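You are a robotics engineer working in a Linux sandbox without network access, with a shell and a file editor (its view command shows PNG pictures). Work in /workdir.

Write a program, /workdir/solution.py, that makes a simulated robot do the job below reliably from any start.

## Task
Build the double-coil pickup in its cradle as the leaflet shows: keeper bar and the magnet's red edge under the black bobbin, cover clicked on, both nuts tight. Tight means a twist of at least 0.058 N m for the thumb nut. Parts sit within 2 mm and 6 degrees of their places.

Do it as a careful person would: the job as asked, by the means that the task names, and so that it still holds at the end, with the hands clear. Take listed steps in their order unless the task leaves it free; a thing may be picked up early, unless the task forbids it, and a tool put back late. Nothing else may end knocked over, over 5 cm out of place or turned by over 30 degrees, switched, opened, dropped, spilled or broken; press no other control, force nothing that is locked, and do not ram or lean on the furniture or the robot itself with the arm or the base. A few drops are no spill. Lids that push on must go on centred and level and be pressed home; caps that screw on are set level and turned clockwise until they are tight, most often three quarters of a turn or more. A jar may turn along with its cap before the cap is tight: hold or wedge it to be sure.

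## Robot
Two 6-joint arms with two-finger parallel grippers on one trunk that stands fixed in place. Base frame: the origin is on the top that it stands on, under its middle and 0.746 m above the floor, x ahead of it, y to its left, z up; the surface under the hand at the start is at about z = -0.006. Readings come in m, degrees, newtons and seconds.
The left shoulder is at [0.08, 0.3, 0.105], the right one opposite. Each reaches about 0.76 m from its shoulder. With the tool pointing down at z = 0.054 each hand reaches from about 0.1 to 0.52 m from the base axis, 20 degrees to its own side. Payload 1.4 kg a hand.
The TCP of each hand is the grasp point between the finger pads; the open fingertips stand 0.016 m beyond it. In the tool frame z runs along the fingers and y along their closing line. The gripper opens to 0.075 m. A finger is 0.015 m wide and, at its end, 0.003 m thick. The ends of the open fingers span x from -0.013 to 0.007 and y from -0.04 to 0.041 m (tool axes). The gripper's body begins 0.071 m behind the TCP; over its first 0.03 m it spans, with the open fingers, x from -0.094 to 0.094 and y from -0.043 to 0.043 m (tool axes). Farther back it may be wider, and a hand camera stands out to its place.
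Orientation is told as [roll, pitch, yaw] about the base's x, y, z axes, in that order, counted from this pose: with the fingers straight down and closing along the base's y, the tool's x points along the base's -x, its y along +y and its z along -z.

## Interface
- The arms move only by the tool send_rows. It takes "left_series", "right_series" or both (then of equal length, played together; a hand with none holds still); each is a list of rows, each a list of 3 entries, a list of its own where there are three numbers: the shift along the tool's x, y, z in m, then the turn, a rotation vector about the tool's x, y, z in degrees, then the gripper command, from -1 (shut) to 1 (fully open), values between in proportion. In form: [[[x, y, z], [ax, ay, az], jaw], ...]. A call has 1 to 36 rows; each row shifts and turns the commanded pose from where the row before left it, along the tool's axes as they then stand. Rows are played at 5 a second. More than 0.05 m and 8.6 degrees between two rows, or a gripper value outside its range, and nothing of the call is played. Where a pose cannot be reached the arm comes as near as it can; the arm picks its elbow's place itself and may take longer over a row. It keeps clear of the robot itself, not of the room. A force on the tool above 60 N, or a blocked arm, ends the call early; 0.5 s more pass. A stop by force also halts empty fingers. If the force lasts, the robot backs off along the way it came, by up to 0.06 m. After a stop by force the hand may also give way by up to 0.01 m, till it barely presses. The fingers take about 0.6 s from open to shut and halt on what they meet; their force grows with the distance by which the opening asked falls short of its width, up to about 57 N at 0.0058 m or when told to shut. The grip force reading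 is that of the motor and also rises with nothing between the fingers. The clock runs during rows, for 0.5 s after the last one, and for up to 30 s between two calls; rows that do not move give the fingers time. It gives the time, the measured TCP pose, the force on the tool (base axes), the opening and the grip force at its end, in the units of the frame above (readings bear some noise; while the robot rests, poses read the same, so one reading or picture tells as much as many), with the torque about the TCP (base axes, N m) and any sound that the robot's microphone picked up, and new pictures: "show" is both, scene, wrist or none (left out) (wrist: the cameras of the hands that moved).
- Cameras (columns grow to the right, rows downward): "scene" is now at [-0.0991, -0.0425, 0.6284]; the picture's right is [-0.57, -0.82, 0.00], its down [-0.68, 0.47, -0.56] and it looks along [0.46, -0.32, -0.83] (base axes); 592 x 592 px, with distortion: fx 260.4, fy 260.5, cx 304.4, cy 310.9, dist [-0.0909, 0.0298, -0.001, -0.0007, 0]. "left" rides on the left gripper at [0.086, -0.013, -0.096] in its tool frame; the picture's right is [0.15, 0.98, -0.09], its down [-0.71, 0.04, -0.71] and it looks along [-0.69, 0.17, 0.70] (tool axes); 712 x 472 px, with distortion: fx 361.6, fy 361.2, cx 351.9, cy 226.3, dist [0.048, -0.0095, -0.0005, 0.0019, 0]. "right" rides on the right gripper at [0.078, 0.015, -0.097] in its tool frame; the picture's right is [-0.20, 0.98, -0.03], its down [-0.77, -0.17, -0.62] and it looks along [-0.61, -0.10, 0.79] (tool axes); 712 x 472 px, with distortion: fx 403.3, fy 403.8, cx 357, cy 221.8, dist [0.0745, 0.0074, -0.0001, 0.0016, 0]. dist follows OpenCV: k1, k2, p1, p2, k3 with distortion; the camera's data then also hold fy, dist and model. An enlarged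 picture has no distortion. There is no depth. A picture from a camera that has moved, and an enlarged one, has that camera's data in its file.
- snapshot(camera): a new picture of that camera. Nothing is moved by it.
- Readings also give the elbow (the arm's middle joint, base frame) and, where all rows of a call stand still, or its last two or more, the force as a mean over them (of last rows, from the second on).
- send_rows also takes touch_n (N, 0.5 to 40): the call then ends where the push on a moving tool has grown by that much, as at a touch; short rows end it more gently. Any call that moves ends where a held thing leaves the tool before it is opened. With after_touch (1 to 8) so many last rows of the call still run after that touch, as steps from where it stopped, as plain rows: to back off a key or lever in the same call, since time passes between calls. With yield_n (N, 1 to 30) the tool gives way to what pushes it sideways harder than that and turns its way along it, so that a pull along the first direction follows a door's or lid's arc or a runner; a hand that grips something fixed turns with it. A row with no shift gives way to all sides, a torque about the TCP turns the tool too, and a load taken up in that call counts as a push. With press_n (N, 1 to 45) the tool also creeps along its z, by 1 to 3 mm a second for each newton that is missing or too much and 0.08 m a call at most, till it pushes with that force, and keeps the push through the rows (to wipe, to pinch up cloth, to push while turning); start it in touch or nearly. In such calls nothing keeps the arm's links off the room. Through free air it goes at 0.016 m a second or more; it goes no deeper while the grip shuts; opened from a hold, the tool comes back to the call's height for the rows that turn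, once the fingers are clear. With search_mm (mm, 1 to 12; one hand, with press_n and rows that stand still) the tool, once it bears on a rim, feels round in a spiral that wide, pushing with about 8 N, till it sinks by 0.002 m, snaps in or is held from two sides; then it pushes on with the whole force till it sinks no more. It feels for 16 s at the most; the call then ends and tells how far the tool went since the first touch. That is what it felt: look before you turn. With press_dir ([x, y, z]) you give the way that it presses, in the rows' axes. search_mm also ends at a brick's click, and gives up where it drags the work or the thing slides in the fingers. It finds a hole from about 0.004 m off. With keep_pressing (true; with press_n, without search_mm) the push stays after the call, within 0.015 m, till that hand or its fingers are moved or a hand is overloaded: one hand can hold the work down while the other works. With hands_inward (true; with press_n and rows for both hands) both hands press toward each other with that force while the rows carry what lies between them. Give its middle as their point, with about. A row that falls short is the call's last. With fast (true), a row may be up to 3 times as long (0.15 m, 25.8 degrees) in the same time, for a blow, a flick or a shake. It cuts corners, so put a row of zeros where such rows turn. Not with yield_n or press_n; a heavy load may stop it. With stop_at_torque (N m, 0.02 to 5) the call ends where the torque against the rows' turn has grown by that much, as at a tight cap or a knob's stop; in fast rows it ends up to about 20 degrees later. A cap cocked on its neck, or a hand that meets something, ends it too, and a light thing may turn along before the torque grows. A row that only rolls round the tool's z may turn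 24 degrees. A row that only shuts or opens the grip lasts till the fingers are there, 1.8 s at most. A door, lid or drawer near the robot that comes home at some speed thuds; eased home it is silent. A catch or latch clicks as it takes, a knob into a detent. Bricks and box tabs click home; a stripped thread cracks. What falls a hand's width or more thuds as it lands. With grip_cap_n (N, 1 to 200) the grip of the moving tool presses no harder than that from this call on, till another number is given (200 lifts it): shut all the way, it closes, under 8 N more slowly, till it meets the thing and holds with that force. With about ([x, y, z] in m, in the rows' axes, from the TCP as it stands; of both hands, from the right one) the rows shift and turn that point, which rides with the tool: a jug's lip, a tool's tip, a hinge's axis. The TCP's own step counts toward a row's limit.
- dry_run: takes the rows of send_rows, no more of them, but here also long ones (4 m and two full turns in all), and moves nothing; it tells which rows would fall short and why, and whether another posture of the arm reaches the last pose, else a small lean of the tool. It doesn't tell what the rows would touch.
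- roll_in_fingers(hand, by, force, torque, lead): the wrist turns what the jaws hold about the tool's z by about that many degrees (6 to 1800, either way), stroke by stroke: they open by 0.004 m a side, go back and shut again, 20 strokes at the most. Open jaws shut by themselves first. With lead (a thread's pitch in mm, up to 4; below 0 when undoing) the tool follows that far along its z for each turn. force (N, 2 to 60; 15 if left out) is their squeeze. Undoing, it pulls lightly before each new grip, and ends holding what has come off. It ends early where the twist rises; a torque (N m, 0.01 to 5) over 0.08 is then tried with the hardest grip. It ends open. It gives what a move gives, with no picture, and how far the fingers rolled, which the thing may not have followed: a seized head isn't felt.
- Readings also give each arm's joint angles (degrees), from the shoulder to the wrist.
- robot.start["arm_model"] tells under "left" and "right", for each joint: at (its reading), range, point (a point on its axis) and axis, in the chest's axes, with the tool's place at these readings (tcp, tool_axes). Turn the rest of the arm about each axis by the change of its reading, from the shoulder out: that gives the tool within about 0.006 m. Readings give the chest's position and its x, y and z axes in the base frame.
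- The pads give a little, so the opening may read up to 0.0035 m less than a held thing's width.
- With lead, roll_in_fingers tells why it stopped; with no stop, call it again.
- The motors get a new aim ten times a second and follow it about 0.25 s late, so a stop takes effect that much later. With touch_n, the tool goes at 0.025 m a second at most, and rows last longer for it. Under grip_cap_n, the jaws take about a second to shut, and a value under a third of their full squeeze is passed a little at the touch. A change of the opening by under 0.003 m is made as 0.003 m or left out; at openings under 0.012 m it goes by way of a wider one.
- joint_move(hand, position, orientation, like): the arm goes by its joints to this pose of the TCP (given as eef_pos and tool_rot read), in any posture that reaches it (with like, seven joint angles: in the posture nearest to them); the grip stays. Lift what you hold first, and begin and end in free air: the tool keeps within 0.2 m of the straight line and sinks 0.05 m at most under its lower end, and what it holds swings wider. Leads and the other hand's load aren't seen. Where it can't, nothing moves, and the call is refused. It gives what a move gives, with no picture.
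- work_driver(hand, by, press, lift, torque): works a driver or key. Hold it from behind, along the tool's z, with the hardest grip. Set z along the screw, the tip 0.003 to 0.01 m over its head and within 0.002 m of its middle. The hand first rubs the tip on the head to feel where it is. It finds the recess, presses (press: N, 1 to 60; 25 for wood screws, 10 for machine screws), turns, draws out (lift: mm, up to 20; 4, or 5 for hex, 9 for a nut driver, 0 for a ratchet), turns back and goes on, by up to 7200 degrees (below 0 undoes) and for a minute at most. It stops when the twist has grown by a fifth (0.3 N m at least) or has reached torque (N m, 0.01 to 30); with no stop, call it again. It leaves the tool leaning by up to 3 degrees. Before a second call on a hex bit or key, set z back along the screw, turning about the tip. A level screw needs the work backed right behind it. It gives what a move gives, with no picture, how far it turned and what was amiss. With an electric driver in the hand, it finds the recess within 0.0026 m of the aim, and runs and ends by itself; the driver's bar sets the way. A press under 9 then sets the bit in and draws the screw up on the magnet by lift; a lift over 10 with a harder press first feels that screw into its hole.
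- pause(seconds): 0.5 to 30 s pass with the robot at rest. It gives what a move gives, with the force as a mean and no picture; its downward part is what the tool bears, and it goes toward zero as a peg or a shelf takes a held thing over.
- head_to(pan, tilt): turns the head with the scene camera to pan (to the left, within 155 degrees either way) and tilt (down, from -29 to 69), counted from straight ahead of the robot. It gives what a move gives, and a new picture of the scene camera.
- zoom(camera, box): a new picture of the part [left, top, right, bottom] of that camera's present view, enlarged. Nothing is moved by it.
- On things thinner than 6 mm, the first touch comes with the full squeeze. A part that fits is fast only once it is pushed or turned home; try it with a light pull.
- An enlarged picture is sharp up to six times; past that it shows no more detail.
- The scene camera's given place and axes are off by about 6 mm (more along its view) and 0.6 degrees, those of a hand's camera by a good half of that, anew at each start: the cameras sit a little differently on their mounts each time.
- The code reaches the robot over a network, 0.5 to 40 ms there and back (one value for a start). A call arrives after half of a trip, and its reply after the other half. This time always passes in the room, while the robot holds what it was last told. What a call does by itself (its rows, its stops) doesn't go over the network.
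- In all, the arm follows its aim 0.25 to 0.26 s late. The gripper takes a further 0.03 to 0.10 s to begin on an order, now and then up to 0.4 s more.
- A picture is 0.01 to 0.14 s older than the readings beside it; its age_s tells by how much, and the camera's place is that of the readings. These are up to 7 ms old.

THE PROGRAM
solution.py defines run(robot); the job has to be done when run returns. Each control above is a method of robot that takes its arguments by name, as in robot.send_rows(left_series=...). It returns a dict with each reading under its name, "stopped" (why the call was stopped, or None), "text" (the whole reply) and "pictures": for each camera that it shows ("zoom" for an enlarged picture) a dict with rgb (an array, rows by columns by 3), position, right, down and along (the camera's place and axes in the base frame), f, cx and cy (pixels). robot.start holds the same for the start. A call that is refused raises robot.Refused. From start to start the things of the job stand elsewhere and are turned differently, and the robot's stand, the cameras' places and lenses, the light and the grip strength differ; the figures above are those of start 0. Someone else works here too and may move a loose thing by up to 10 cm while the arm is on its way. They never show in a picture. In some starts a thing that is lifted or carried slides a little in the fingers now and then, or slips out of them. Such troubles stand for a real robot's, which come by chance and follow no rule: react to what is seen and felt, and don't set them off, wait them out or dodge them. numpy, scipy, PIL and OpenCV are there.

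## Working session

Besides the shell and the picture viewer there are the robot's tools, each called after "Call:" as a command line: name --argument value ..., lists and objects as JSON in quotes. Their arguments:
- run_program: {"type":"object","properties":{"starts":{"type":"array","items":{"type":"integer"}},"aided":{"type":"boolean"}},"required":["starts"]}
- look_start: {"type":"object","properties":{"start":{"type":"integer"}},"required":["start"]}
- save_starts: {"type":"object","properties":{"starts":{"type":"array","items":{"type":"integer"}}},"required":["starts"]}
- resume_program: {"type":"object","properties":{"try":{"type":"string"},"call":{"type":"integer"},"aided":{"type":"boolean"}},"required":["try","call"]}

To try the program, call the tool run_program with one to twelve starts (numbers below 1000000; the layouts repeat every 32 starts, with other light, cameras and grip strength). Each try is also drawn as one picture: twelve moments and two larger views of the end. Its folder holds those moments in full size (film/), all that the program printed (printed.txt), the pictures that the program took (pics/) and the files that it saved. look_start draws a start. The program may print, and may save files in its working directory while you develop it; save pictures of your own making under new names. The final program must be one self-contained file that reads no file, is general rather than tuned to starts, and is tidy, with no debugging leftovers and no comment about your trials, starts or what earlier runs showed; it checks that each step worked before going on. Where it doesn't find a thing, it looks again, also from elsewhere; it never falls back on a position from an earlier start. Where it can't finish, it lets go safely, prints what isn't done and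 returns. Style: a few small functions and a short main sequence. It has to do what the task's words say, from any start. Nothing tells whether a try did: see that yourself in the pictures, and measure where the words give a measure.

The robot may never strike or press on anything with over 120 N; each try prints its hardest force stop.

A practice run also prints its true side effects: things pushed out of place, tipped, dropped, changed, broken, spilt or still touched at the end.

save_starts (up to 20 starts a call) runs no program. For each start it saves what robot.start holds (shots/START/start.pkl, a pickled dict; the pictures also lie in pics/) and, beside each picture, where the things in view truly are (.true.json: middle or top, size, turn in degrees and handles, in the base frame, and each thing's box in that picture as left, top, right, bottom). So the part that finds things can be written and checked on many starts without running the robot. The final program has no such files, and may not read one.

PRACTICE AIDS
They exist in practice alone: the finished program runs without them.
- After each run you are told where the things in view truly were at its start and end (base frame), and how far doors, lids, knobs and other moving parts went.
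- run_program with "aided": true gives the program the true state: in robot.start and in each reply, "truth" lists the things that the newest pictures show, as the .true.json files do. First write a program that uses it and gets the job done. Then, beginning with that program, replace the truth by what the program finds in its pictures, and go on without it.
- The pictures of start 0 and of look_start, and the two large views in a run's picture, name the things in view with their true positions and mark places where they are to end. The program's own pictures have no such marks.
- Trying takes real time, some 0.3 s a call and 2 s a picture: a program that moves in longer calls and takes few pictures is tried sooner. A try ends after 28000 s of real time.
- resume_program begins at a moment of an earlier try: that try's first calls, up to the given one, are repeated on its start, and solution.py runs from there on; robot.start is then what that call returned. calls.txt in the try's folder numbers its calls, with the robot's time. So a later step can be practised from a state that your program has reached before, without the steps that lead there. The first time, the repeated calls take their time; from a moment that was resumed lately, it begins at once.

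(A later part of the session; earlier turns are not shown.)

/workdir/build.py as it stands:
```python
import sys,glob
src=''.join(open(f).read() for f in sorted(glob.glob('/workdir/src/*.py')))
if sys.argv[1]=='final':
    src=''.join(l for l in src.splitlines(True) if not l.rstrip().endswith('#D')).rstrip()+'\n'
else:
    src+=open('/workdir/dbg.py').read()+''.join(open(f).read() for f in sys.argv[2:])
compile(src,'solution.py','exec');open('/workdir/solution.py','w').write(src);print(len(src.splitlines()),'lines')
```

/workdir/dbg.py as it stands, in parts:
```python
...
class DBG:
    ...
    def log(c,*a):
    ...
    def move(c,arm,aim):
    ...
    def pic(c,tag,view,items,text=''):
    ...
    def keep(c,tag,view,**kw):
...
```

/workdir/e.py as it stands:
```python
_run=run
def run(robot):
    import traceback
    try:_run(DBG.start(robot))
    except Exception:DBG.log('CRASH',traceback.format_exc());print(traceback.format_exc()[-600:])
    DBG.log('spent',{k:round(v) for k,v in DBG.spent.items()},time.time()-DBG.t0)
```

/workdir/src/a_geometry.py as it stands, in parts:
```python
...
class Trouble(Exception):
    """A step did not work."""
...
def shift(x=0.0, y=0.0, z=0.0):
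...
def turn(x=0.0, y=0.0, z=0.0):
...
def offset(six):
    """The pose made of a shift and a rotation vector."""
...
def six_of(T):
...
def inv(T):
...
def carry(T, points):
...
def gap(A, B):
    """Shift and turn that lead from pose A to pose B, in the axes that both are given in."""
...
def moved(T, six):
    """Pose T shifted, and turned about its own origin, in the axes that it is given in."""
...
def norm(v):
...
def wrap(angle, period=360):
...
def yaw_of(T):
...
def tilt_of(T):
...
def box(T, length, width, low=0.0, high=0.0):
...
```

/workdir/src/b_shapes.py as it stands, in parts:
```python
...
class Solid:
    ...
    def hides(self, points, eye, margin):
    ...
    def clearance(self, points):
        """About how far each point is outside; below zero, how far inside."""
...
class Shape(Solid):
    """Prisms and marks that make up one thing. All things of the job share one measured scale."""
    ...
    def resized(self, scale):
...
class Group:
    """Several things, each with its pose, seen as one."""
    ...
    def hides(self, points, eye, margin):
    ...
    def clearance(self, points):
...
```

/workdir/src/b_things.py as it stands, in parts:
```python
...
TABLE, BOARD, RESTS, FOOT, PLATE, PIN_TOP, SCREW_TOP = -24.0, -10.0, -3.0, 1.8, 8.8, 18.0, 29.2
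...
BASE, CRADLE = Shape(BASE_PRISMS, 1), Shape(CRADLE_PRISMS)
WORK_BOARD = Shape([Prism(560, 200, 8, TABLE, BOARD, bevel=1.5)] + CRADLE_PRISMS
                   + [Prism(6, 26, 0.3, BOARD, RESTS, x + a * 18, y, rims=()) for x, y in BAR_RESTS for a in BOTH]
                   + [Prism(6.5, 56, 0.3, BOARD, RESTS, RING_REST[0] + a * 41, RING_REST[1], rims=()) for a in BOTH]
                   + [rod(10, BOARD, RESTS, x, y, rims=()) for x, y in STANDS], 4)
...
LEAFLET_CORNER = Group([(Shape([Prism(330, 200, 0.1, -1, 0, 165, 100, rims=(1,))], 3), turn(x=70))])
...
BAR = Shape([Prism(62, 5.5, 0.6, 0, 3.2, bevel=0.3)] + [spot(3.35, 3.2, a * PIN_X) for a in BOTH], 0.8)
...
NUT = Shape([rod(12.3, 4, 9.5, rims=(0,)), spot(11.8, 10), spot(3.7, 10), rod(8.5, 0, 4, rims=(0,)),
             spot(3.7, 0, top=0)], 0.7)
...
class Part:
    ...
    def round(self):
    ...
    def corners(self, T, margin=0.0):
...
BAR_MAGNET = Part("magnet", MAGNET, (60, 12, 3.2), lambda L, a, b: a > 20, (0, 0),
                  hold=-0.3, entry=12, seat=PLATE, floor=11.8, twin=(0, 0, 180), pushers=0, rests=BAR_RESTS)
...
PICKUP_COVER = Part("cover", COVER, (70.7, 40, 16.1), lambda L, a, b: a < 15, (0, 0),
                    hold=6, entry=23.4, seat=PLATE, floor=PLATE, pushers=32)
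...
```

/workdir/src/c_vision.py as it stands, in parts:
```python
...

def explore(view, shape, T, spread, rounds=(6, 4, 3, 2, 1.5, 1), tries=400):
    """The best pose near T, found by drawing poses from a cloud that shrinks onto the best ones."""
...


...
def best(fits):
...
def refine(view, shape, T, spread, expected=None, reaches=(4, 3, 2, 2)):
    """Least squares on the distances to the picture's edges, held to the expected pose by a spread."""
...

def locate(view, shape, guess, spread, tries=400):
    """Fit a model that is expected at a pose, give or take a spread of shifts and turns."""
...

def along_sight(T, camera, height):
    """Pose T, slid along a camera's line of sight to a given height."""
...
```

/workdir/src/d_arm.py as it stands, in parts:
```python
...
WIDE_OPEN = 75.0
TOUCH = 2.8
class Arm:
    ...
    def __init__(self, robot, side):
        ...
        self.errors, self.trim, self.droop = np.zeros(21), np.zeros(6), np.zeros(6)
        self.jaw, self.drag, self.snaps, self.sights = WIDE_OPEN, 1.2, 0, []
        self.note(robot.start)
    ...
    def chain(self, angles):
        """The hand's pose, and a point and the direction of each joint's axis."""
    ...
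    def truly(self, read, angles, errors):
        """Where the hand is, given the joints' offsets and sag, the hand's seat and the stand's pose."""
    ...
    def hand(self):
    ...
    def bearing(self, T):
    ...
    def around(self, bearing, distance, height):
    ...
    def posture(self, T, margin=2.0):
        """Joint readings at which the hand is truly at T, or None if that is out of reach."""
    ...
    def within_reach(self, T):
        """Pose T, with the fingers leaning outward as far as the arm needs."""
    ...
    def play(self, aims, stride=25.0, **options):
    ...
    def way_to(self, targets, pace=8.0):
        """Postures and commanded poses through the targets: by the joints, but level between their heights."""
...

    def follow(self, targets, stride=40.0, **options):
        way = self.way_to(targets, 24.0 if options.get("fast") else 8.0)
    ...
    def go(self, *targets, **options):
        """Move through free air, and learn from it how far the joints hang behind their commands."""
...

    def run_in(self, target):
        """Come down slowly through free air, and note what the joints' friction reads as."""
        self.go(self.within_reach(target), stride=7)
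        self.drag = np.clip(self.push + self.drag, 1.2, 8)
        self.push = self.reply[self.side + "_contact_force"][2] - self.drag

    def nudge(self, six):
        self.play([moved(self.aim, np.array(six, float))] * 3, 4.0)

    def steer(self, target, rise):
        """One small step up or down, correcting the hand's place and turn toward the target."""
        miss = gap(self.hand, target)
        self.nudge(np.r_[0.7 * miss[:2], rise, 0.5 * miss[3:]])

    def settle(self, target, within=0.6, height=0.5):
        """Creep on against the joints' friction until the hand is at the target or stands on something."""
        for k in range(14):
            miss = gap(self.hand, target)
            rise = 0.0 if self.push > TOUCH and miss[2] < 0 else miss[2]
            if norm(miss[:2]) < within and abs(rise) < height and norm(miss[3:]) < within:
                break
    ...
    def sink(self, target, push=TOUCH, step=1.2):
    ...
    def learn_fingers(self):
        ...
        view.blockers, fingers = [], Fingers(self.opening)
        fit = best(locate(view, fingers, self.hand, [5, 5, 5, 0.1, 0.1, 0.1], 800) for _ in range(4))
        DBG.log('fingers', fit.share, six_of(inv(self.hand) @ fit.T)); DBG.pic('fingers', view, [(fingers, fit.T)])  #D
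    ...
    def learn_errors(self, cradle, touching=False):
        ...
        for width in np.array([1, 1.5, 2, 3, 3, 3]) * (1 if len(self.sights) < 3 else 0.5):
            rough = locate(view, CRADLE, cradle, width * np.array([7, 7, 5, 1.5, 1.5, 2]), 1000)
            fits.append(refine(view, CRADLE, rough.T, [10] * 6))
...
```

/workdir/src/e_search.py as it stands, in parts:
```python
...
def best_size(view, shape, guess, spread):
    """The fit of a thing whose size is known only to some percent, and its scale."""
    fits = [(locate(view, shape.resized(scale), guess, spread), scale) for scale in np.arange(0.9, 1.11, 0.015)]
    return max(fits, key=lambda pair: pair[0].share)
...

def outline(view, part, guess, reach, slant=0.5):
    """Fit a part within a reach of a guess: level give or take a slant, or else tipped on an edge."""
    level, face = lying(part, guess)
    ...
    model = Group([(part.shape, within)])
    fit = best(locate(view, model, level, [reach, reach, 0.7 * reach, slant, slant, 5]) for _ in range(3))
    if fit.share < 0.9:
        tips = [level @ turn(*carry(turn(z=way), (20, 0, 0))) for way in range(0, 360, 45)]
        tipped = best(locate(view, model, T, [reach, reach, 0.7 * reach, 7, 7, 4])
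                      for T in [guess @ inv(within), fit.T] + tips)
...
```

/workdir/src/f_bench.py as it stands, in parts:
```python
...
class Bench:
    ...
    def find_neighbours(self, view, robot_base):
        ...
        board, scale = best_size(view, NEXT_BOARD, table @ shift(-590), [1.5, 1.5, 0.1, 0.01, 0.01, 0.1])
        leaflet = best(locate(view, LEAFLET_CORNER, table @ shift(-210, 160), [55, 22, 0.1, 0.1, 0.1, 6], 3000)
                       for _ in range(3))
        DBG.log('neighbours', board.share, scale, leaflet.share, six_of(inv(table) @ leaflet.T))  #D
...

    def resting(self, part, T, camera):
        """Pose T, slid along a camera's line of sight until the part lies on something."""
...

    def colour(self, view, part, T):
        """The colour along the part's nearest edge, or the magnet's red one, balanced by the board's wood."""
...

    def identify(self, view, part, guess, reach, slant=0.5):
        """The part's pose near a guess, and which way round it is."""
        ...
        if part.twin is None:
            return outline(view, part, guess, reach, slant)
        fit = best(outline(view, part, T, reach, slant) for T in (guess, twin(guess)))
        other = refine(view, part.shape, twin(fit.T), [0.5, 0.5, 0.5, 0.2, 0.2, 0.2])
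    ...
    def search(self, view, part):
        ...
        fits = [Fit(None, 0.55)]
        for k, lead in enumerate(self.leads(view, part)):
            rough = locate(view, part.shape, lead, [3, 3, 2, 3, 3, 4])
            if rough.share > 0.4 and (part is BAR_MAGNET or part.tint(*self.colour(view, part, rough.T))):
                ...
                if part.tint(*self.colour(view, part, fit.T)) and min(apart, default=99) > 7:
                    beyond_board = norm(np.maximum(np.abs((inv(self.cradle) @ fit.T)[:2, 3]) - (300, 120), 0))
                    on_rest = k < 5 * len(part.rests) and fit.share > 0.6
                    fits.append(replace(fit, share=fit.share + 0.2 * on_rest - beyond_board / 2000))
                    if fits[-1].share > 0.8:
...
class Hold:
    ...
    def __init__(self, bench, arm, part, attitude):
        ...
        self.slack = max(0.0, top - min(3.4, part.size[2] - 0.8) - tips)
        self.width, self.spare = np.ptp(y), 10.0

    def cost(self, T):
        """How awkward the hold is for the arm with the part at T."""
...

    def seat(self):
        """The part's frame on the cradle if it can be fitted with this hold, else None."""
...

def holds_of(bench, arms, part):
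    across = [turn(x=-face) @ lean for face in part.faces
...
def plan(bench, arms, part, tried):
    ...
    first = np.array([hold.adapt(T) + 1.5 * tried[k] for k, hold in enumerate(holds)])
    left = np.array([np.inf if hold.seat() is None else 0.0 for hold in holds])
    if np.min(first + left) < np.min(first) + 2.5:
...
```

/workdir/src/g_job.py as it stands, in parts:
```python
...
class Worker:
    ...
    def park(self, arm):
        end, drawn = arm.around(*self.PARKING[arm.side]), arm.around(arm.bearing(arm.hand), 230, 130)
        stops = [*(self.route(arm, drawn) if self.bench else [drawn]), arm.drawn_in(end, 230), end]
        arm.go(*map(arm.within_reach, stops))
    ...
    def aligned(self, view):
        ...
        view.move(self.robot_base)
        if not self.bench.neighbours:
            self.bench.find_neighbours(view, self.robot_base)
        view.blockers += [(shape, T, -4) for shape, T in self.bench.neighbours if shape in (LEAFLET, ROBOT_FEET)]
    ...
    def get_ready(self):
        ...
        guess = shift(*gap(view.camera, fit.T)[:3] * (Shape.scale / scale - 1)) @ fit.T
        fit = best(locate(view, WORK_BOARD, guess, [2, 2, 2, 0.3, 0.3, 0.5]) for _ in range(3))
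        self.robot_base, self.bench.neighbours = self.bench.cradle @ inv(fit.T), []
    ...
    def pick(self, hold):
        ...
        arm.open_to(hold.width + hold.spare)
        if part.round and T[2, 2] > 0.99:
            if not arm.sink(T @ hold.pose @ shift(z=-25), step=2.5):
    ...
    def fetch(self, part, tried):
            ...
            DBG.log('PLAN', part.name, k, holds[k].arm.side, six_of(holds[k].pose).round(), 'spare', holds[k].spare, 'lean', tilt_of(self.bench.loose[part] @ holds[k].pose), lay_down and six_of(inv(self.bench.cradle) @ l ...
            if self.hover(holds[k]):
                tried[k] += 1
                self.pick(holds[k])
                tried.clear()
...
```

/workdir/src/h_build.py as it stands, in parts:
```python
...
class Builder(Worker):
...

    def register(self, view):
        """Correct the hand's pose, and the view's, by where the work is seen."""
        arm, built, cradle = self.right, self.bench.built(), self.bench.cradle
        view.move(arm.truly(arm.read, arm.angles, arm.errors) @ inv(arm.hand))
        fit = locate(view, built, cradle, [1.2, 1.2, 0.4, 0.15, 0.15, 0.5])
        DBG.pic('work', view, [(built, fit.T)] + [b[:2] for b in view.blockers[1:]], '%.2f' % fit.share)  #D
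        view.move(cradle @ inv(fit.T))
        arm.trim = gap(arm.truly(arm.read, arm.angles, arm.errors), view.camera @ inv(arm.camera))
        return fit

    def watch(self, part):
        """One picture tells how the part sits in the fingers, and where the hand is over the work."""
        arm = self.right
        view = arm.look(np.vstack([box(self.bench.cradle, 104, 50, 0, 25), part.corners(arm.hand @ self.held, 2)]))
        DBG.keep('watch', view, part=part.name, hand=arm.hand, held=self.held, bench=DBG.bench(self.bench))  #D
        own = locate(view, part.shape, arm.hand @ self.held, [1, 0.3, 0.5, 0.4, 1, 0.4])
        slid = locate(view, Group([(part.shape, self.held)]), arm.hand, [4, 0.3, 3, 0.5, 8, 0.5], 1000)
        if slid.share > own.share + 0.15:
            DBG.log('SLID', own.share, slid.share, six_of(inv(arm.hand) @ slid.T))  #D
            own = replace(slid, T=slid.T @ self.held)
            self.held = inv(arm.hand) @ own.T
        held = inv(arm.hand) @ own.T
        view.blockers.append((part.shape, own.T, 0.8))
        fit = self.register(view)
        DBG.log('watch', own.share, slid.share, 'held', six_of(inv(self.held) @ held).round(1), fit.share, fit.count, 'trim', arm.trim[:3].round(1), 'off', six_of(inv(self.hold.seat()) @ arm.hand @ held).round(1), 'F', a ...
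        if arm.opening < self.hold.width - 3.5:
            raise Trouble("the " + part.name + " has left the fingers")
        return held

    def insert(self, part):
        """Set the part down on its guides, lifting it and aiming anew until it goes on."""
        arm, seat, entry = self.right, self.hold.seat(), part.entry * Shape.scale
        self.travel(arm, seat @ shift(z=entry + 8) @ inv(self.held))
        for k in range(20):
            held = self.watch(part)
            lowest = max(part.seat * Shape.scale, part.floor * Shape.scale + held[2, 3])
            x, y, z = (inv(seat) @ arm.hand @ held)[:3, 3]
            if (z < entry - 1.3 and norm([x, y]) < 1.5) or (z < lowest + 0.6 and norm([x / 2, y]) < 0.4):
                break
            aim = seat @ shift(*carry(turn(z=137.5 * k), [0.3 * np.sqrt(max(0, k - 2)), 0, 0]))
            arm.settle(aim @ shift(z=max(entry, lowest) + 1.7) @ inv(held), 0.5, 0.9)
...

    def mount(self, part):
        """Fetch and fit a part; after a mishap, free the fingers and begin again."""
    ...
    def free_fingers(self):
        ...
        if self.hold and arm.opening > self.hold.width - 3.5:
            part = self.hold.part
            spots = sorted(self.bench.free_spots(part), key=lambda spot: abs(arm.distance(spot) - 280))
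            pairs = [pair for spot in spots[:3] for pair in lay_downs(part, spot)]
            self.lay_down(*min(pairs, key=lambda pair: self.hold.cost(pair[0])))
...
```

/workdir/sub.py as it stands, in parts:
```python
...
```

View /workdir/tmp/a.png

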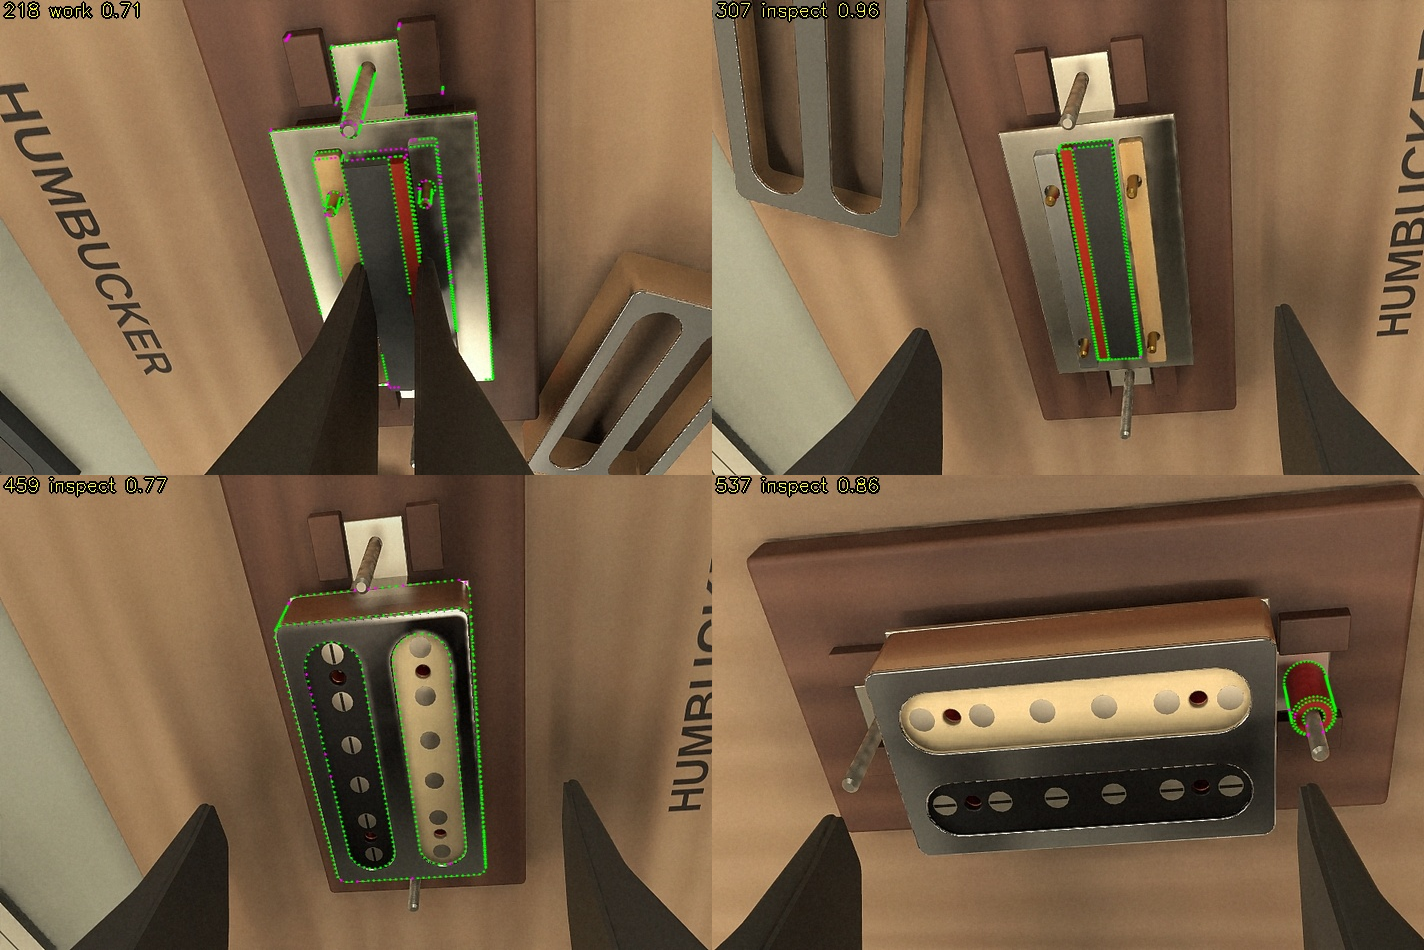

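```bash
cd /workdir
python3 - <<'E'
from sub import *
swap('d_arm',"    def run_in(self, target):","    def settle(",'''    def run_in(self, target):
        """Come down slowly through free air, and note what the force reads as without a touch."""
        self.go(self.within_reach(target), stride=7, wobble=True)
        self.drag += 0.5 * (np.clip(self.push + self.drag, 0, 8) - self.drag)

    def wobbling(self, aim):
        """A fading wobble about the fingertips: it leaves each joint in the middle of its friction."""
        axis = carry(turn(z=self.bearing(aim)), (1, 1, 0))
        return [moved(aim, np.r_[0, 0, 0, angle * axis]) for angle in (0.6, -0.5, 0.35, -0.18, 0)]

    def nudge(self, six):
        self.play(self.wobbling(moved(self.aim, np.array(six, float))), 4.5)

    def steer(self, target, rise):
        """One small step up or down, correcting the hand's place and turn but never straining sideways."""
        strain = gap(self.chain(self.angles + self.droop)[0], self.aim)
        step = np.clip(strain + gap(self.hand, target) * [0.7, 0.7, 0, 0.5, 0.5, 0.5], -3.5, 3.5) - strain
        self.nudge(np.r_[step[:2], rise, step[3:]])

''')
swap('d_arm',"    def follow(","    def go(",'''    def follow(self, targets, stride=40.0, wobble=False, **options):
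        angles, aims = zip(*self.way_to(targets, 24.0 if options.get("fast") else 8.0))
        self.play([*aims, *(self.wobbling(aims[-1]) if wobble else aims[-1:])], stride, **options)
        return angles[-1]

''')
sub('d_arm',("WIDE_OPEN, 1.2, 0, []","WIDE_OPEN, 0.5, 0, []"),
("fit = best(locate(view, fingers, self.hand, [5, 5, 5, 0.1, 0.1, 0.1], 800) for _ in range(4))","fit = locate(view, fingers, self.hand, [5, 5, 5, 0.1, 0.1, 0.1], 4, 800)"),
("np.array([7, 7, 5, 1.5, 1.5, 2]), 1000)","np.array([7, 7, 5, 1.5, 1.5, 2]), 1, 1000)"))
swap('c_vision',"def locate(","def along_sight",'''def locate(view, shape, guess, spread, times=3, tries=400):
    """Fit a model that is expected at a pose, give or take a spread of shifts and turns."""
    spread = np.array(spread, float)
    pixels = spread[:3].max() * view.focal[0] / norm(guess[:3, 3] - view.camera[:3, 3])
    rounds = [blur for blur in (16, 12, 8, 6, 4, 3, 2, 1.5, 1) if blur <= max(3, 0.5 * pixels)]
    return best(refine(view, shape, explore(view, shape, guess, spread, rounds, tries), spread / 2, guess)
                for _ in range(times))


''')
sub('c_vision',("def explore(view, shape, T, spread, rounds=(6, 4, 3, 2, 1.5, 1), tries=400):","def explore(view, shape, T, spread, rounds, tries):"))
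sub('e_search',("locate(view, shape.resized(scale), guess, spread)","locate(view, shape.resized(scale), guess, spread, 1)"),
("best(locate(view, model, level, [reach, reach, 0.7 * reach, slant, slant, 5]) for _ in range(3))","locate(view, model, level, [reach, reach, 0.7 * reach, 0.5, 0.5, 5])"),
("7, 7, 4])","7, 7, 4], 1)"),("def outline(view, part, guess, reach, slant=0.5):","def outline(view, part, guess, reach):"),("level give or take a slant, or else","level, or else"))
sub('f_bench',("""best(locate(view, LEAFLET_CORNER, table @ shift(-210, 160), [55, 22, 0.1, 0.1, 0.1, 6], 3000)
                       for _ in range(3))""","locate(view, LEAFLET_CORNER, table @ shift(-210, 160), [55, 22, 0.1, 0.1, 0.1, 6], 3, 3000)"),
("def identify(self, view, part, guess, reach, slant=0.5):","def identify(self, view, part, guess, reach):"),("outline(view, part, guess, reach, slant)","outline(view, part, guess, reach)"),("outline(view, part, T, reach, slant)","outline(view, part, T, reach)"),
("[3, 3, 2, 3, 3, 4])","[3, 3, 2, 3, 3, 4], 1)"),
("on_rest = k < 5 * len(part.rests) and fit.share > 0.6","on_rest = fit.share > 0.6 and self.on_rest(part, fit.T, view.camera)"),
("        for k, lead in enumerate(self.leads(view, part)):\n","        k = -1  #D\n        for lead in self.leads(view, part):\n            k += 1  #D\n"),
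("        self.width, self.spare = np.ptp(y), 10.0\n","        self.width, self.spare = np.ptp(y), 10.0\n        self.seat = self.way_to_fit() if self.square and arm.side == \"right\" else None\n"),
("np.inf if hold.seat() is None","np.inf if hold.seat is None"))
swap('f_bench',"    def seat(self):","def holds_of",'''    def way_to_fit(self):
        """The part's frame on the cradle if it can be fitted with this hold, else None."""
        for yaw in (90,) if self.part.round else (self.bench.facing, self.bench.facing + 180):
            turned = wrap(yaw - yaw_of(self.pose))
            seat = self.bench.spot(*self.part.at, yaw=turned)
            if (self.part is not BAR_MAGNET or abs(turned) < 90) and self.arm.posture(seat @ self.pose, 6) is not None:
                return seat
        return None


''')
swap('f_bench',"    def resting(","    def colour(",'''    def follow_board(self, view):
        """Note where the work board stands now, with all that is on it."""
        spread = [3, 3, 0.01, 0.001, 0.001, 2]
        fit = locate(view, WORK_BOARD, self.cradle, spread)
        if fit.share < 0.5:
            leads = scan(view, CRADLE, [turn(z=yaw) for yaw in range(-135, -44, 5)], self.cradle[2, 3])
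            fit = best([fit] + [locate(view, WORK_BOARD, T, spread) for T in leads[:4]])
        change = six_of(inv(self.cradle) @ fit.T) * [1, 1, 0, 0, 0, 1]
        DBG.log('board now', fit.share, change)  #D
        if fit.share > 0.4 and norm(change) > 1:
            way = self.cradle @ offset(change) @ inv(self.cradle)
            for parts in (self.loose, self.seated):
                parts.update({part: way @ T for part, T in parts.items() if not self.beyond_board(T)})
            self.cradle = way @ self.cradle

    def beyond_board(self, T):
        return norm(np.maximum(np.abs((inv(self.cradle) @ T)[:2, 3]) / Shape.scale - (280, 100), 0))

    def on_rest(self, part, T, camera):
        rests = [self.spot(x, y, RESTS) for x, y in part.rests]
        apart = [norm(gap(rest, along_sight(T, camera, rest[2, 3]))[:3]) for rest in rests]
        return tilt_of(T) < 5 and min(apart, default=99) < 3 + part.size[0] / 8

    def resting(self, part, T, camera):
        """Pose T, slid along a camera's line of sight as far down as the part can lie in full view."""
        if self.on_rest(part, T, camera):
            return along_sight(T, camera, self.spot(z=RESTS)[2, 3])
        solids = self.solids(part)
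        for height in np.arange(T[2, 3] - 25, T[2, 3] + 45, 0.5):
            points = part.shape.points(along_sight(T, camera, height))[::2]
            if solids.clearance(points).min() > -2 and solids.hides(points, camera[:3, 3], -2).mean() < 0.25:
                return along_sight(T, camera, height + 1.75)
        return T

''')
sub('f_bench',("                    beyond_board = norm(np.maximum(np.abs((inv(self.cradle) @ fit.T)[:2, 3]) - (300, 120), 0))\n",""),("- beyond_board / 2000","- self.beyond_board(fit.T) / 2000"))
sub('g_job',("fit = best(locate(view, WORK_BOARD, guess, [2, 2, 2, 0.3, 0.3, 0.5]) for _ in range(3))","fit = locate(view, WORK_BOARD, guess, [2, 2, 2, 0.3, 0.3, 0.5])"),
("        if not self.bench.neighbours:\n","        self.bench.follow_board(view)\n        if not self.bench.neighbours:\n"),
("        if part.round and T[2, 2] > 0.99:","        if part.round and hold.square and T[2, 2] > 0.99:"),
("""        end, drawn = arm.around(*self.PARKING[arm.side]), arm.around(arm.bearing(arm.hand), 230, 130)
""","""        end = arm.around(*(-85, 230, 130) if self.hold and arm is self.right else self.PARKING[arm.side])
        drawn = arm.around(arm.bearing(arm.hand), 230, 130)
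"""),
("            if self.hover(holds[k]):\n                tried[k] += 1\n","            tried[k] += 0.2\n            if self.hover(holds[k]):\n                tried[k] += 0.8\n"))
swap('h_build',"    def register(","    def mount(",'''    def register(self, view):
        """Correct the hand's pose, and the view's, by where the work is seen."""
        arm, built, cradle = self.right, self.bench.built(), self.bench.cradle
        fit = locate(view, built, cradle, [1.2, 1.2, 0.4, 0.15, 0.15, 0.5], 2)
        if fit.share < 0.5:
            fit = best([fit, locate(view, built, cradle, [3, 3, 0.6, 0.2, 0.2, 1], 4)])
        DBG.pic('work', view, [(built, fit.T)] + [b[:2] for b in view.blockers[1:]], '%.2f' % fit.share); DBG.fit = fit  #D
        if fit.share < 0.3:
            raise Trouble("the work is not where it was")
        view.move(cradle @ inv(fit.T))
        arm.trim = gap(arm.truly(arm.read, arm.angles, arm.errors), view.camera @ inv(arm.camera))

    def look_at_work(self, points):
        self.right.trim *= [1, 1, 0, 0, 0, 0]
        return self.right.look(np.vstack([box(self.bench.cradle, 104, 50, 0, 25), points]))

    def watch(self, part):
        """One picture tells how the part sits in the fingers, and where the hand is over the work."""
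        arm = self.right
        if arm.opening < self.hold.width - 3.5:
            raise Trouble("the " + part.name + " has left the fingers")
        view = self.look_at_work(part.corners(arm.hand @ self.held, 2))
        DBG.keep('watch', view, part=part.name, hand=arm.hand, held=self.held, bench=DBG.bench(self.bench))  #D
        model = Group([(part.shape, self.held)])
        own = locate(view, model, arm.hand, [1, 0.3, 0.5, 0.4, 1, 0.4])
        slid = locate(view, model, arm.hand, [4, 0.3, 3, 0.5, 8, 0.5], 1 if own.share > 0.7 else 4, 800)
        if slid.share > own.share + 0.12:
            DBG.log('SLID', own.share, slid.share, six_of(inv(arm.hand) @ slid.T))  #D
            held = self.held = inv(arm.hand) @ slid.T @ self.held
        else:
            held = inv(arm.hand) @ own.T @ self.held
        view.blockers.append((part.shape, arm.hand @ held, 0.8))
        self.register(view)
        DBG.log('watch', own.share, slid.share, 'held', six_of(held @ inv(self.held))[[0, 1, 2, 4]].round(1), DBG.fit.share, 'trim', arm.trim[:3].round(1), 'off', six_of(inv(self.hold.seat) @ arm.hand @ held).round(1), 'F', arm.push)  #D
        return held

    def insert(self, part):
        """Set the part down on its guides, lifting it and aiming anew until it goes on."""
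        arm, seat, entry = self.right, self.hold.seat, part.entry * Shape.scale
        self.travel(arm, seat @ shift(z=entry + 8) @ inv(self.held))
        for k in range(20):
            held = self.watch(part)
            lowest = max(part.seat * Shape.scale, part.floor * Shape.scale + held[2, 3])
            x, y, z = (inv(seat) @ arm.hand @ held)[:3, 3]
            if lowest > entry - 1.3:
                if z < lowest + 2 and norm([x / 2, y]) < 0.3 + 0.01 * k:
                    break
                arm.settle(seat @ shift(z=lowest + 1.2) @ inv(held), 0.3, 0.6)
            elif z < entry - 1.3 and norm([x, y]) < 1.5:
                apart = self.bench.cradle[:3, 1] * np.sign(part.at[1]) * 0.7 * (part.shape is BAR)
                arm.sink(shift(*apart) @ seat @ shift(z=lowest) @ inv(held), TOUCH + 2, 2)
                break
            else:
                aim = seat @ shift(*carry(turn(z=137.5 * k), [0.3 * np.sqrt(max(0, k - 2)), 0, 0]))
                arm.settle(aim @ shift(z=entry + 1.7) @ inv(held), 0.45, 0.9)
                if k:
                    arm.sink(aim @ shift(z=entry - 2.5) @ inv(held))
        else:
            raise Trouble("the " + part.name + " does not go on")
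        DBG.log('SUNK', part.name, 'pecks', k, six_of(inv(seat) @ arm.hand @ held).round(1), arm.push)  #D
        if part.shape is NUT:
            self.stroke(part, -100, arm.hand[2, 3] - 2)
        self.release(arm)

    def inspect(self, part, yaw):
        """The part's pose on the work."""
        arm, bench = self.right, self.bench
        arm.jaw = WIDE_OPEN
        arm.go(bench.spot(z=44, yaw=yaw))
        view, seat = self.look_at_work(box(bench.cradle, 112, 60, 0, 30)), bench.spot(*part.at, part.seat)
        DBG.keep('inspect', view, part=part.name, bench=DBG.bench(bench))  #D
        view.blockers.append((part.shape, seat, 1.0))
        self.register(view)
        view.blockers[-1] = (bench.built(), bench.cradle, -0.5)
        fit = best(locate(view, part.shape, seat @ shift(z=z), [0.7, 0.7, 1.5, 2, 2, 1], 2) for z in (0, 3))
        DBG.log('INSPECT', part.name, DBG.fit.share, fit.share, fit.count, six_of(inv(seat) @ fit.T).round(1), bench.colour(view, part, fit.T).round()); DBG.pic('inspect', view, [(part.shape, fit.T)], '%.2f' % fit.share)  #D
        if fit.share < 0.4:
            raise Trouble("the " + part.name + " is not on its place")
        return fit.T

    def press(self, part, force, along, yaw):
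        arm = self.right
        top = self.bench.spot(part.at[0] + along, part.at[1], part.seat + part.size[2], yaw)
        arm.open_to(part.pushers * Shape.scale)
        arm.run_in(top @ shift(z=10))
        arm.settle(top @ shift(z=8), 0.7, 1.5)
        arm.sink(top @ shift(z=-3), step=2)
        arm.sink(top @ shift(z=-12), force, 4 + force / 12)
        DBG.log('pressed', arm.push, arm.snaps)  #D
        arm.follow([top @ shift(z=15)], stride=8)

    def press_home(self, part):
        """Check that the part is in its place, pressing it down while it stands high."""
        seat, snaps = self.bench.spot(*part.at, part.seat), self.right.snaps
        yaw = 90 * round(yaw_of(inv(seat) @ self.right.hand) / 90)
        for along in (0, -15, 15, None):
            T = self.inspect(part, yaw)
            miss = six_of(inv(seat) @ T)
            down = part.round or (miss[2] < 2.2 and norm(miss[3:5]) < 5)
            if down and (part is not PICKUP_COVER or self.right.snaps > snaps):
                self.bench.seated[part] = seat @ offset(miss * [1, 1, 0, 0, 0, 1] * (part is not PICKUP_COVER))
                return
            if along is not None:
                self.press(part, (50 if along else 42) if part is PICKUP_COVER else 8, along, yaw)
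        self.bench.loose[part] = T
        raise Trouble("the " + part.name + " does not go down")

''')
sub('h_build',("            part = self.hold.part\n","            part = self.hold.part\n            self.aligned(self.survey())\n"))
E
python3 build.py dev e.py
```

```text
1604 lines
```

Call:
run_program --starts '[23,8]' --aided true

```text
start 23: the program ran to its end; ended at 1406 s after 865 calls; force stops 0; side effects: none; picture: runs/026_start23/film.png
truly, at the start (base frame, m): maple spacer middle [0.225, -0.188, 0.015], turned -85.0 degrees; steel keeper bar middle [0.278, -0.199, 0.015], turned 77.0 degrees; bar magnet middle [0.333, -0.207, 0.015], turned 83.0 degrees; black bobbin middle [0.205, -0.071, 0.013], turned -137.0 degrees; cream bobbin middle [0.352, -0.102, 0.013], turned 48.0 degrees; mounting ring middle [0.198, -0.462, 0.016], turned -87.0 degrees; pickup cover middle [0.31, -0.385, 0.015], turned 59.0 degrees; alloy jig middle [0.352, 0.257, 0.017], turned -99.0 degrees; control plate work board middle [0.352, 0.257, 0.007], turned -99.0 degrees; double-coil pickup leaflet middle [0.532, -0.335, 0.125], turned -90.0 degrees; green tone pot middle [0.321, 0.409, 0.03], turned -99.0 degrees; pickup base plate middle [0.26, -0.325, 0.031], turned -99.0 degrees; humbucker work board middle [0.26, -0.325, 0.008], turned -99.0 degrees; brass control plate middle [0.435, 0.451, 0.016], turned -99.0 degrees; blue volume pot middle [0.329, 0.462, 0.03], turned -99.0 degrees; control plate leaflet middle [0.603, 0.218, 0.125], turned -99.0 degrees
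truly, at the end (base frame, m): black bobbin middle [0.272, -0.328, 0.034], turned -99.0 degrees; cream bobbin middle [0.253, -0.324, 0.034], turned 81.0 degrees; mounting ring middle [0.263, -0.325, 0.036], turned 81.0 degrees; pickup cover middle [0.263, -0.326, 0.034], turned 81.0 degrees; thumb nut middle [0.27, -0.284, 0.043], turned 110.0 degrees; green tone pot middle [0.321, 0.409, 0.03], turned -99.0 degrees; blue volume pot middle [0.329, 0.462, 0.03], turned -99.0 degrees; toggle switch middle [0.341, 0.514, 0.034], turned -99.0 degrees; alloy jig middle [0.352, 0.257, 0.017], turned -99.0 degrees; control plate work board middle [0.352, 0.257, 0.007], turned -99.0 degrees; brass control plate middle [0.435, 0.451, 0.016], turned -99.0 degrees; folded red t-shirt middle [0.052, -0.762, 0.022], turned -98.0 degrees; folded red t-shirt middle [0.07, -0.76, 0.002], turned -100.0 degrees; large ring nut middle [0.284, 0.122, 0.018], turned -99.0 degrees; small black ring nut middle [0.276, 0.07, 0.018], turned -99.0 degrees; black dome knob middle [0.366, 0.078, 0.024], turned -99.0 degrees

start 8: the program ran to its end; ended at 1790 s after 1095 calls; force stops 0; side effects: none; picture: runs/026_start8/film.png
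truly, at the start (base frame, m): maple spacer middle [0.303, -0.022, 0.022], turned 120.0 degrees; steel keeper bar middle [0.248, -0.014, 0.022], turned -91.0 degrees; bar magnet middle [0.356, -0.018, 0.022], turned 96.0 degrees; black bobbin middle [0.283, 0.082, 0.019], turned 64.0 degrees; cream bobbin middle [0.217, 0.121, 0.019], turned 89.0 degrees; mounting ring middle [0.276, -0.289, 0.023], turned -113.0 degrees; pickup cover middle [0.179, -0.142, 0.015], turned -5.0 degrees; thumb nut middle [0.336, -0.387, 0.025], turned 31.0 degrees; thumb nut middle [0.38, -0.387, 0.025], turned 3.0 degrees; black dome knob middle [0.342, 0.284, 0.027], turned -89.0 degrees; cream dome knob middle [0.343, 0.231, 0.027], turned -89.0 degrees; large ring nut middle [0.262, 0.311, 0.022], turned -89.0 degrees; small silver ring nut middle [0.263, 0.214, 0.022], turned -89.0 degrees; pickup base plate middle [0.311, -0.148, 0.038], turned -89.0 degrees; alloy jig middle [0.302, 0.442, 0.021], turned -89.0 degrees; control plate work board middle [0.302, 0.442, 0.012], turned -89.0 degrees
truly, at the end (base frame, m): black bobbin middle [0.318, -0.149, 0.041], turned 91.0 degrees; cream bobbin middle [0.3, -0.149, 0.041], turned 91.0 degrees; mounting ring middle [0.31, -0.148, 0.042], turned -89.0 degrees; pickup cover middle [0.309, -0.148, 0.04], turned 92.0 degrees; thumb nut middle [0.309, -0.106, 0.05], turned 75.0 degrees; alloy jig middle [0.302, 0.442, 0.021], turned -89.0 degrees; large ring nut middle [0.262, 0.311, 0.022], turned -89.0 degrees; control plate work board middle [0.302, 0.442, 0.012], turned -89.0 degrees; small black ring nut middle [0.263, 0.262, 0.022], turned -89.0 degrees; black dome knob middle [0.342, 0.284, 0.027], turned -89.0 degrees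; small silver ring nut middle [0.263, 0.214, 0.022], turned -89.0 degrees; cream dome knob middle [0.343, 0.231, 0.027], turned -89.0 degrees; brass control plate middle [0.346, 0.629, 0.02], turned -89.0 degrees; control plate leaflet middle [0.556, 0.446, 0.128], turned -89.0 degrees; folded red t-shirt middle [0.181, -0.614, 0.029], turned -88.0 degrees; folded red t-shirt middle [0.198, -0.608, 0.008], turned -91.0 degrees
Stopped: stopped in row 10 (right hand): the held thing left the tool; the commanded pose is now the measured one. Not done: tighten the left nut
```

```bash
cd /workdir && ./L 23 'TEXT send|SUNK|INSPECT|TROUBLE|SLID|pressed|ground|laid|board now|spent' 120; ./L 23 'gap' | cut -d' ' -f2,4- | tr '\n' ';' | sed 's/\.0)/)/g'
```

```text
[45 73s] board now 0.82 [-0.01 -0.01 -0. 0. 0. -0.]
[77 136s] SUNK keeper bar pecks 2 [0.1 1. 10.6 -0.1 0.1 0.] 0.52
[81 140s] INSPECT keeper bar 0.81 0.82 286 [-0.1 0.3 0.6 -0.6 0. -0.1] [54. -3. 9.]
[111 184s] SUNK maple spacer pecks 2 [-0.3 -0.4 10.5 0.1 0.1 0.] -0.38
[115 188s] INSPECT maple spacer 0.8 0.97 285 [-0.2 0.3 0.1 2.1 0.6 -0.1] [84. 2. 43.]
[142 234s] SUNK magnet pecks 1 [-0.1 0.3 13. -0. 0.2 0.2] 0.11
[146 238s] INSPECT magnet 0.79 0.92 351 [0. 0.2 0.7 0.3 0.1 0.1] [46. 50. 42.]
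[187 304s] SUNK black bobbin pecks 2 [-0.1 -1. 12.3 -0.1 0. 0.] -0.32
[191 308s] INSPECT black bobbin 0.83 0.92 419 [0.3 0.5 0.3 0. 0.3 0.2] [17. -1. 5.]
[217 348s] SUNK cream bobbin pecks 2 [-0.3 0.2 15.3 0.2 -0.2 -0.3] 0.08
[221 352s] INSPECT cream bobbin 0.73 0.85 418 [0.5 0.3 1.9 1.1 -0.8 -0.4] [84. -5. 35.]
[269 424s] SUNK cover pecks 2 [-0.1 0.1 10.4 -0.1 0.1 0.] 4.87
[273 427s] INSPECT cover 0.87 0.87 430 [0.4 0. 2.2 -0.9 -0.3 -0.2] [9. 0. 3.]
[288 453s] TEXT send_rows heard: snap
[292 460s] pressed 47.14 1
[295 463s] INSPECT cover 0.81 0.79 388 [0.2 -0.1 0.9 0. -0.1 -0.3] [11. -1. 5.]
[312 492s] ground -1.43 3.06
[341 534s] SUNK left sleeve pecks 2 [-0.3 -0.5 20.3 -0. 0.1 0.1] -0.02
[345 538s] INSPECT left sleeve 0.76 0.86 157 [0. -0.9 0.7 0.3 0.2 -0.] [43. 57. 37.]
[361 564s] ground -1.77 3.17
[397 618s] SUNK right sleeve pecks 2 [0.1 0.8 19.4 0. 0.2 0.] -0.47
[401 621s] INSPECT right sleeve 0.73 0.67 116 [-0.7 -0.1 1.3 1. -0.5 0.] [43. 57. 37.]
[438 683s] SUNK mounting ring pecks 2 [-0.1 -0.6 17.1 -0.1 -0.1 -0.1] 3.04
[442 687s] INSPECT mounting ring 0.72 0.79 378 [-0.4 0.4 -0.5 -0.4 0.4 0.4] [13. -1. 2.]
[458 718s] ground -1.58 3.54
[484 758s] SUNK left nut pecks 2 [0.2 0.4 23.9 0.1 -0.1 0.1] 6.42
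[489 763s] INSPECT left nut 0.69 0.81 119 [0.1 -0.2 2.9 0.3 0.7 0.] [57. 5. 48.]
[505 791s] ground -1.88 3.05
[514 806s] SLID 0.6 0.72 [-0.76 -0.08 0.67 0.02 2.61 0.]
[534 835s] SUNK right nut pecks 2 [0.2 -0.6 25. -0.2 -0.2 -0.2] 6.73
[539 842s] INSPECT right nut 0.49 0.88 138 [0.6 0.2 2.5 -0.1 1. 0.] [97. -17. 43.]
[865 1406s] spent {'send_rows': 1903, 'head_to': 1, 'snapshot': 0, 'zoom': 64} 2060.45
852s] 3.27 (0.042, -85) [3. 2.2 26.7];865s] 2.89 (0.041, 74) [2.2 2.8 25.9];876s] 2.56 (0.041, -125) [1.3 2.5 25.1];887s] 2.58 (0.041, 34) [1.5 2.8 24.8];898s] 2.04 (0.04, -159) [2. 3.8 26.2];910s] 1.62 (0.04, 0) [0. 4.2 26.2];923s] 1.36 (0.04, 167) [2.3 4.2 25.3];937s] 1.11 (0.04, -31) [1.3 4. 26.];951s] 0.98 (0.039, 132) [0.9 4.2 25.6];969s] 0.66 (0.039, -68) [0.8 4.5 26.7];987s] 0.38 (0.039, 96) [1.3 4.7 26.2];1004s] 0.23 (0.039, -101) [0.3 4.6 25.6];1035s] 0.1 (0.038, 66) [1. 5.2 26.2];1065s] -0.07 (0.038, 49) [0.8 5.6 26.9];1096s] -0.06 (0.038, 45) [0.4 6. 27.3];1126s] -0.18 (0.038, 20) [-0.4 7.5 27.6];1157s] -0.27 (0.038, 19) [1. 8.7 27.3];1187s] -0.4 (0.038, 17) [-0.2 9.1 28.7];1199s] 2.32 (0.042, 2) [2.1 3.8 26.3];1213s] 2.04 (0.041, 158) [2. 3.8 26.1];1227s] 1.3 (0.041, -42) [2.7 4.3 27.];1241s] 1.37 (0.041, 120) [2. 4.7 27.3];1254s] 1.27 (0.041, -81) [1.7 3.5 27.];1266s] 0.92 (0.04, 84) [1.7 4. 27.4];1277s] 0.48 (0.04, -117) [2.8 3.3 27.4];1289s] 0.37 (0.04, 47) [1.3 2.1 27.3];1300s] 0.01 (0.039, -157) [1.2 2.4 27.];1311s] -0.14 (0.039, 8) [2. 2.5 28.2];1322s] -0.47 (0.039, 162) [1.3 2.4 27.4];1334s] -0.71 (0.039, -26) [1. 2.5 28.1];1346s] -1.0 (0.038, 133) [0.3 0.8 27.6];1357s] -1.03 (0.038, 113) [1.1 0.2 27.7];1370s] -0.96 (0.038, 112) [0.2 0.7 28.4];1382s] -0.96 (0.038, 111) [0.5 0.2 27.9];1393s] -0.78 (0.038, 110) [0.3 0.3 27.2];
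```

```bash
cd /workdir && ./L 8 'TEXT send|SUNK|TROUBLE|SLID|pressed|laid|board now|spent' 120; ./L 8 'gap' | cut -d' ' -f4- | tr '\n' ';' | sed 's/\.0)/)/g'
```

```text
[44 71s] board now 0.75 [-0.04 -0.07 -0. 0. 0. -0.05]
[71 140s] SUNK keeper bar pecks 2 [0.2 1.2 9.3 -0.1 -0.1 -0.] -0.14
[107 192s] SUNK maple spacer pecks 2 [0.3 -0.2 11.7 -0. 0. -0.2] 0.82
[132 236s] laid [-0.6 0.2 3.7 0.4 0. 0.1] 4.16
[159 281s] SUNK magnet pecks 2 [0.2 0.2 12.4 0.1 -0.1 -0.3] -0.59
[210 358s] SUNK black bobbin pecks 2 [-0.6 -0.8 12.2 -0.1 -0. 0.] 0.25
[234 408s] laid [-1.3 0.7 1.5 0.4 0.3 0.2] 2.89
[264 456s] SUNK cream bobbin pecks 3 [-0.3 0.1 18.4 -0. 0.1 -0.] 0.35
[282 486s] SLID 0.57 0.73 [-0.94 -0.14 0.9 0.12 -0.06 -0.31]
[302 516s] SUNK cover pecks 2 [0.6 0.7 10.6 0.4 -0.2 0.] 6.29
[319 541s] TEXT send_rows heard: snap
[328 557s] pressed 42.9 1
[372 627s] SUNK left sleeve pecks 2 [0.2 0.5 20.3 -0.1 0.1 0.] 0.12
[415 691s] SUNK right sleeve pecks 2 [-0.3 0.7 20.4 0.2 0. 0.2] 0.42
[447 739s] SUNK mounting ring pecks 2 [1.2 0.4 17. -0.1 -0.2 -0.1] -1.44
[476 784s] SLID 0.5 0.69 [-0.42 -0.04 -0.32 0.02 3.06 0.]
[530 864s] TROUBLE the work is not where it was
[540 870s] board now 0.58 [0.06 0.09 0. 0. 0. 0.]
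[551 894s] laid [5.1 -0.1 -0.1 0. -0.2 0.1] 3.76
[558 905s] TROUBLE the left nut has moved
[617 996s] SLID 0.41 0.73 [-0.33 -0.06 -0.3 0.01 3.82 0.]
[675 1082s] TROUBLE the work is not where it was
[685 1088s] board now 0.58 [0.07 0.09 0. 0. 0. 0.]
[696 1111s] laid [11.5 5.6 0.2 0.1 0.1 -0.] 3.59
[733 1171s] SLID 0.52 0.74 [-0.34 -0.03 0.18 -0. 3.9 0.]
[772 1232s] TEXT send_rows right hand out of reach, approached as far as the arm can: row 2 (row 2: joint 4 at its end (
[807 1295s] TROUBLE the work is not where it was
[818 1305s] board now 0.59 [0.07 0.09 0. 0. 0. 0.]
[828 1326s] laid [-18. 0. 0.5 0. -0.5 0.3] 3.43
[855 1370s] SLID 0.42 0.66 [-1.49 -0.09 1.36 0.01 3.33 -0.]
[875 1399s] SUNK left nut pecks 2 [0. 0.1 23.7 -0.1 -0.1 -0.1] 2.45
[902 1443s] SLID 0.51 0.71 [-1.43 -0.08 0.86 0.01 3.25 -0.]
[914 1463s] SUNK right nut pecks 2 [0.1 -0. 24. 0. 0. -0.2] 5.11
[1092 1780s] TEXT send_rows stopped in row 10 (right hand): the held thing left the tool; the commanded pose is now the 
[1095 1790s] spent {'send_rows': 2048, 'head_to': 1, 'snapshot': 2, 'zoom': 89} 2300.16
3.28 (0.047, -107) [0.8 -1.8 27.7];3.26 (0.047, 59) [1.5 -1.9 27.4];2.51 (0.047, -141) [1.4 -1.5 27.5];2.22 (0.046, 31) [1.1 -1.4 27.8];1.91 (0.046, -169) [0.8 -0.8 27.3];1.5 (0.046, -8) [0.2 -0.9 27.4];1.41 (0.046, 153) [0.9 -0.1 28.5];0.88 (0.045, -41) [0.4 -1.2 27.5];0.63 (0.045, 119) [2. 0.1 28.9];0.17 (0.045, -79) [1.2 -0.3 28.7];0.06 (0.045, 149) [0.3 -0.1 27.8];0.11 (0.045, 136) [0.8 0.6 27.9];0.12 (0.045, 134) [1.3 0.7 29.5];0.11 (0.045, 130) [1.2 0.5 28.4];2.52 (0.047, -155) [1.2 -1.1 27.8];2.02 (0.047, 7) [1. -0.7 27.4];1.78 (0.047, 167) [2. -2.1 27.7];1.49 (0.046, -31) [1. -1.3 28.6];1.29 (0.046, 129) [1.5 -1.7 27.9];0.84 (0.046, -69) [1.3 -2.2 28.3];0.61 (0.046, 91) [0.9 -2.2 28.4];0.45 (0.045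, -108) [0.5 -1.4 28.3];-0.06 (0.045, 52) [1.8 -2.4 27.9];-0.0 (0.045, -147) [0.7 -2.5 28.8];-0.13 (0.045, 81) [1.3 -1.6 29.6];
```

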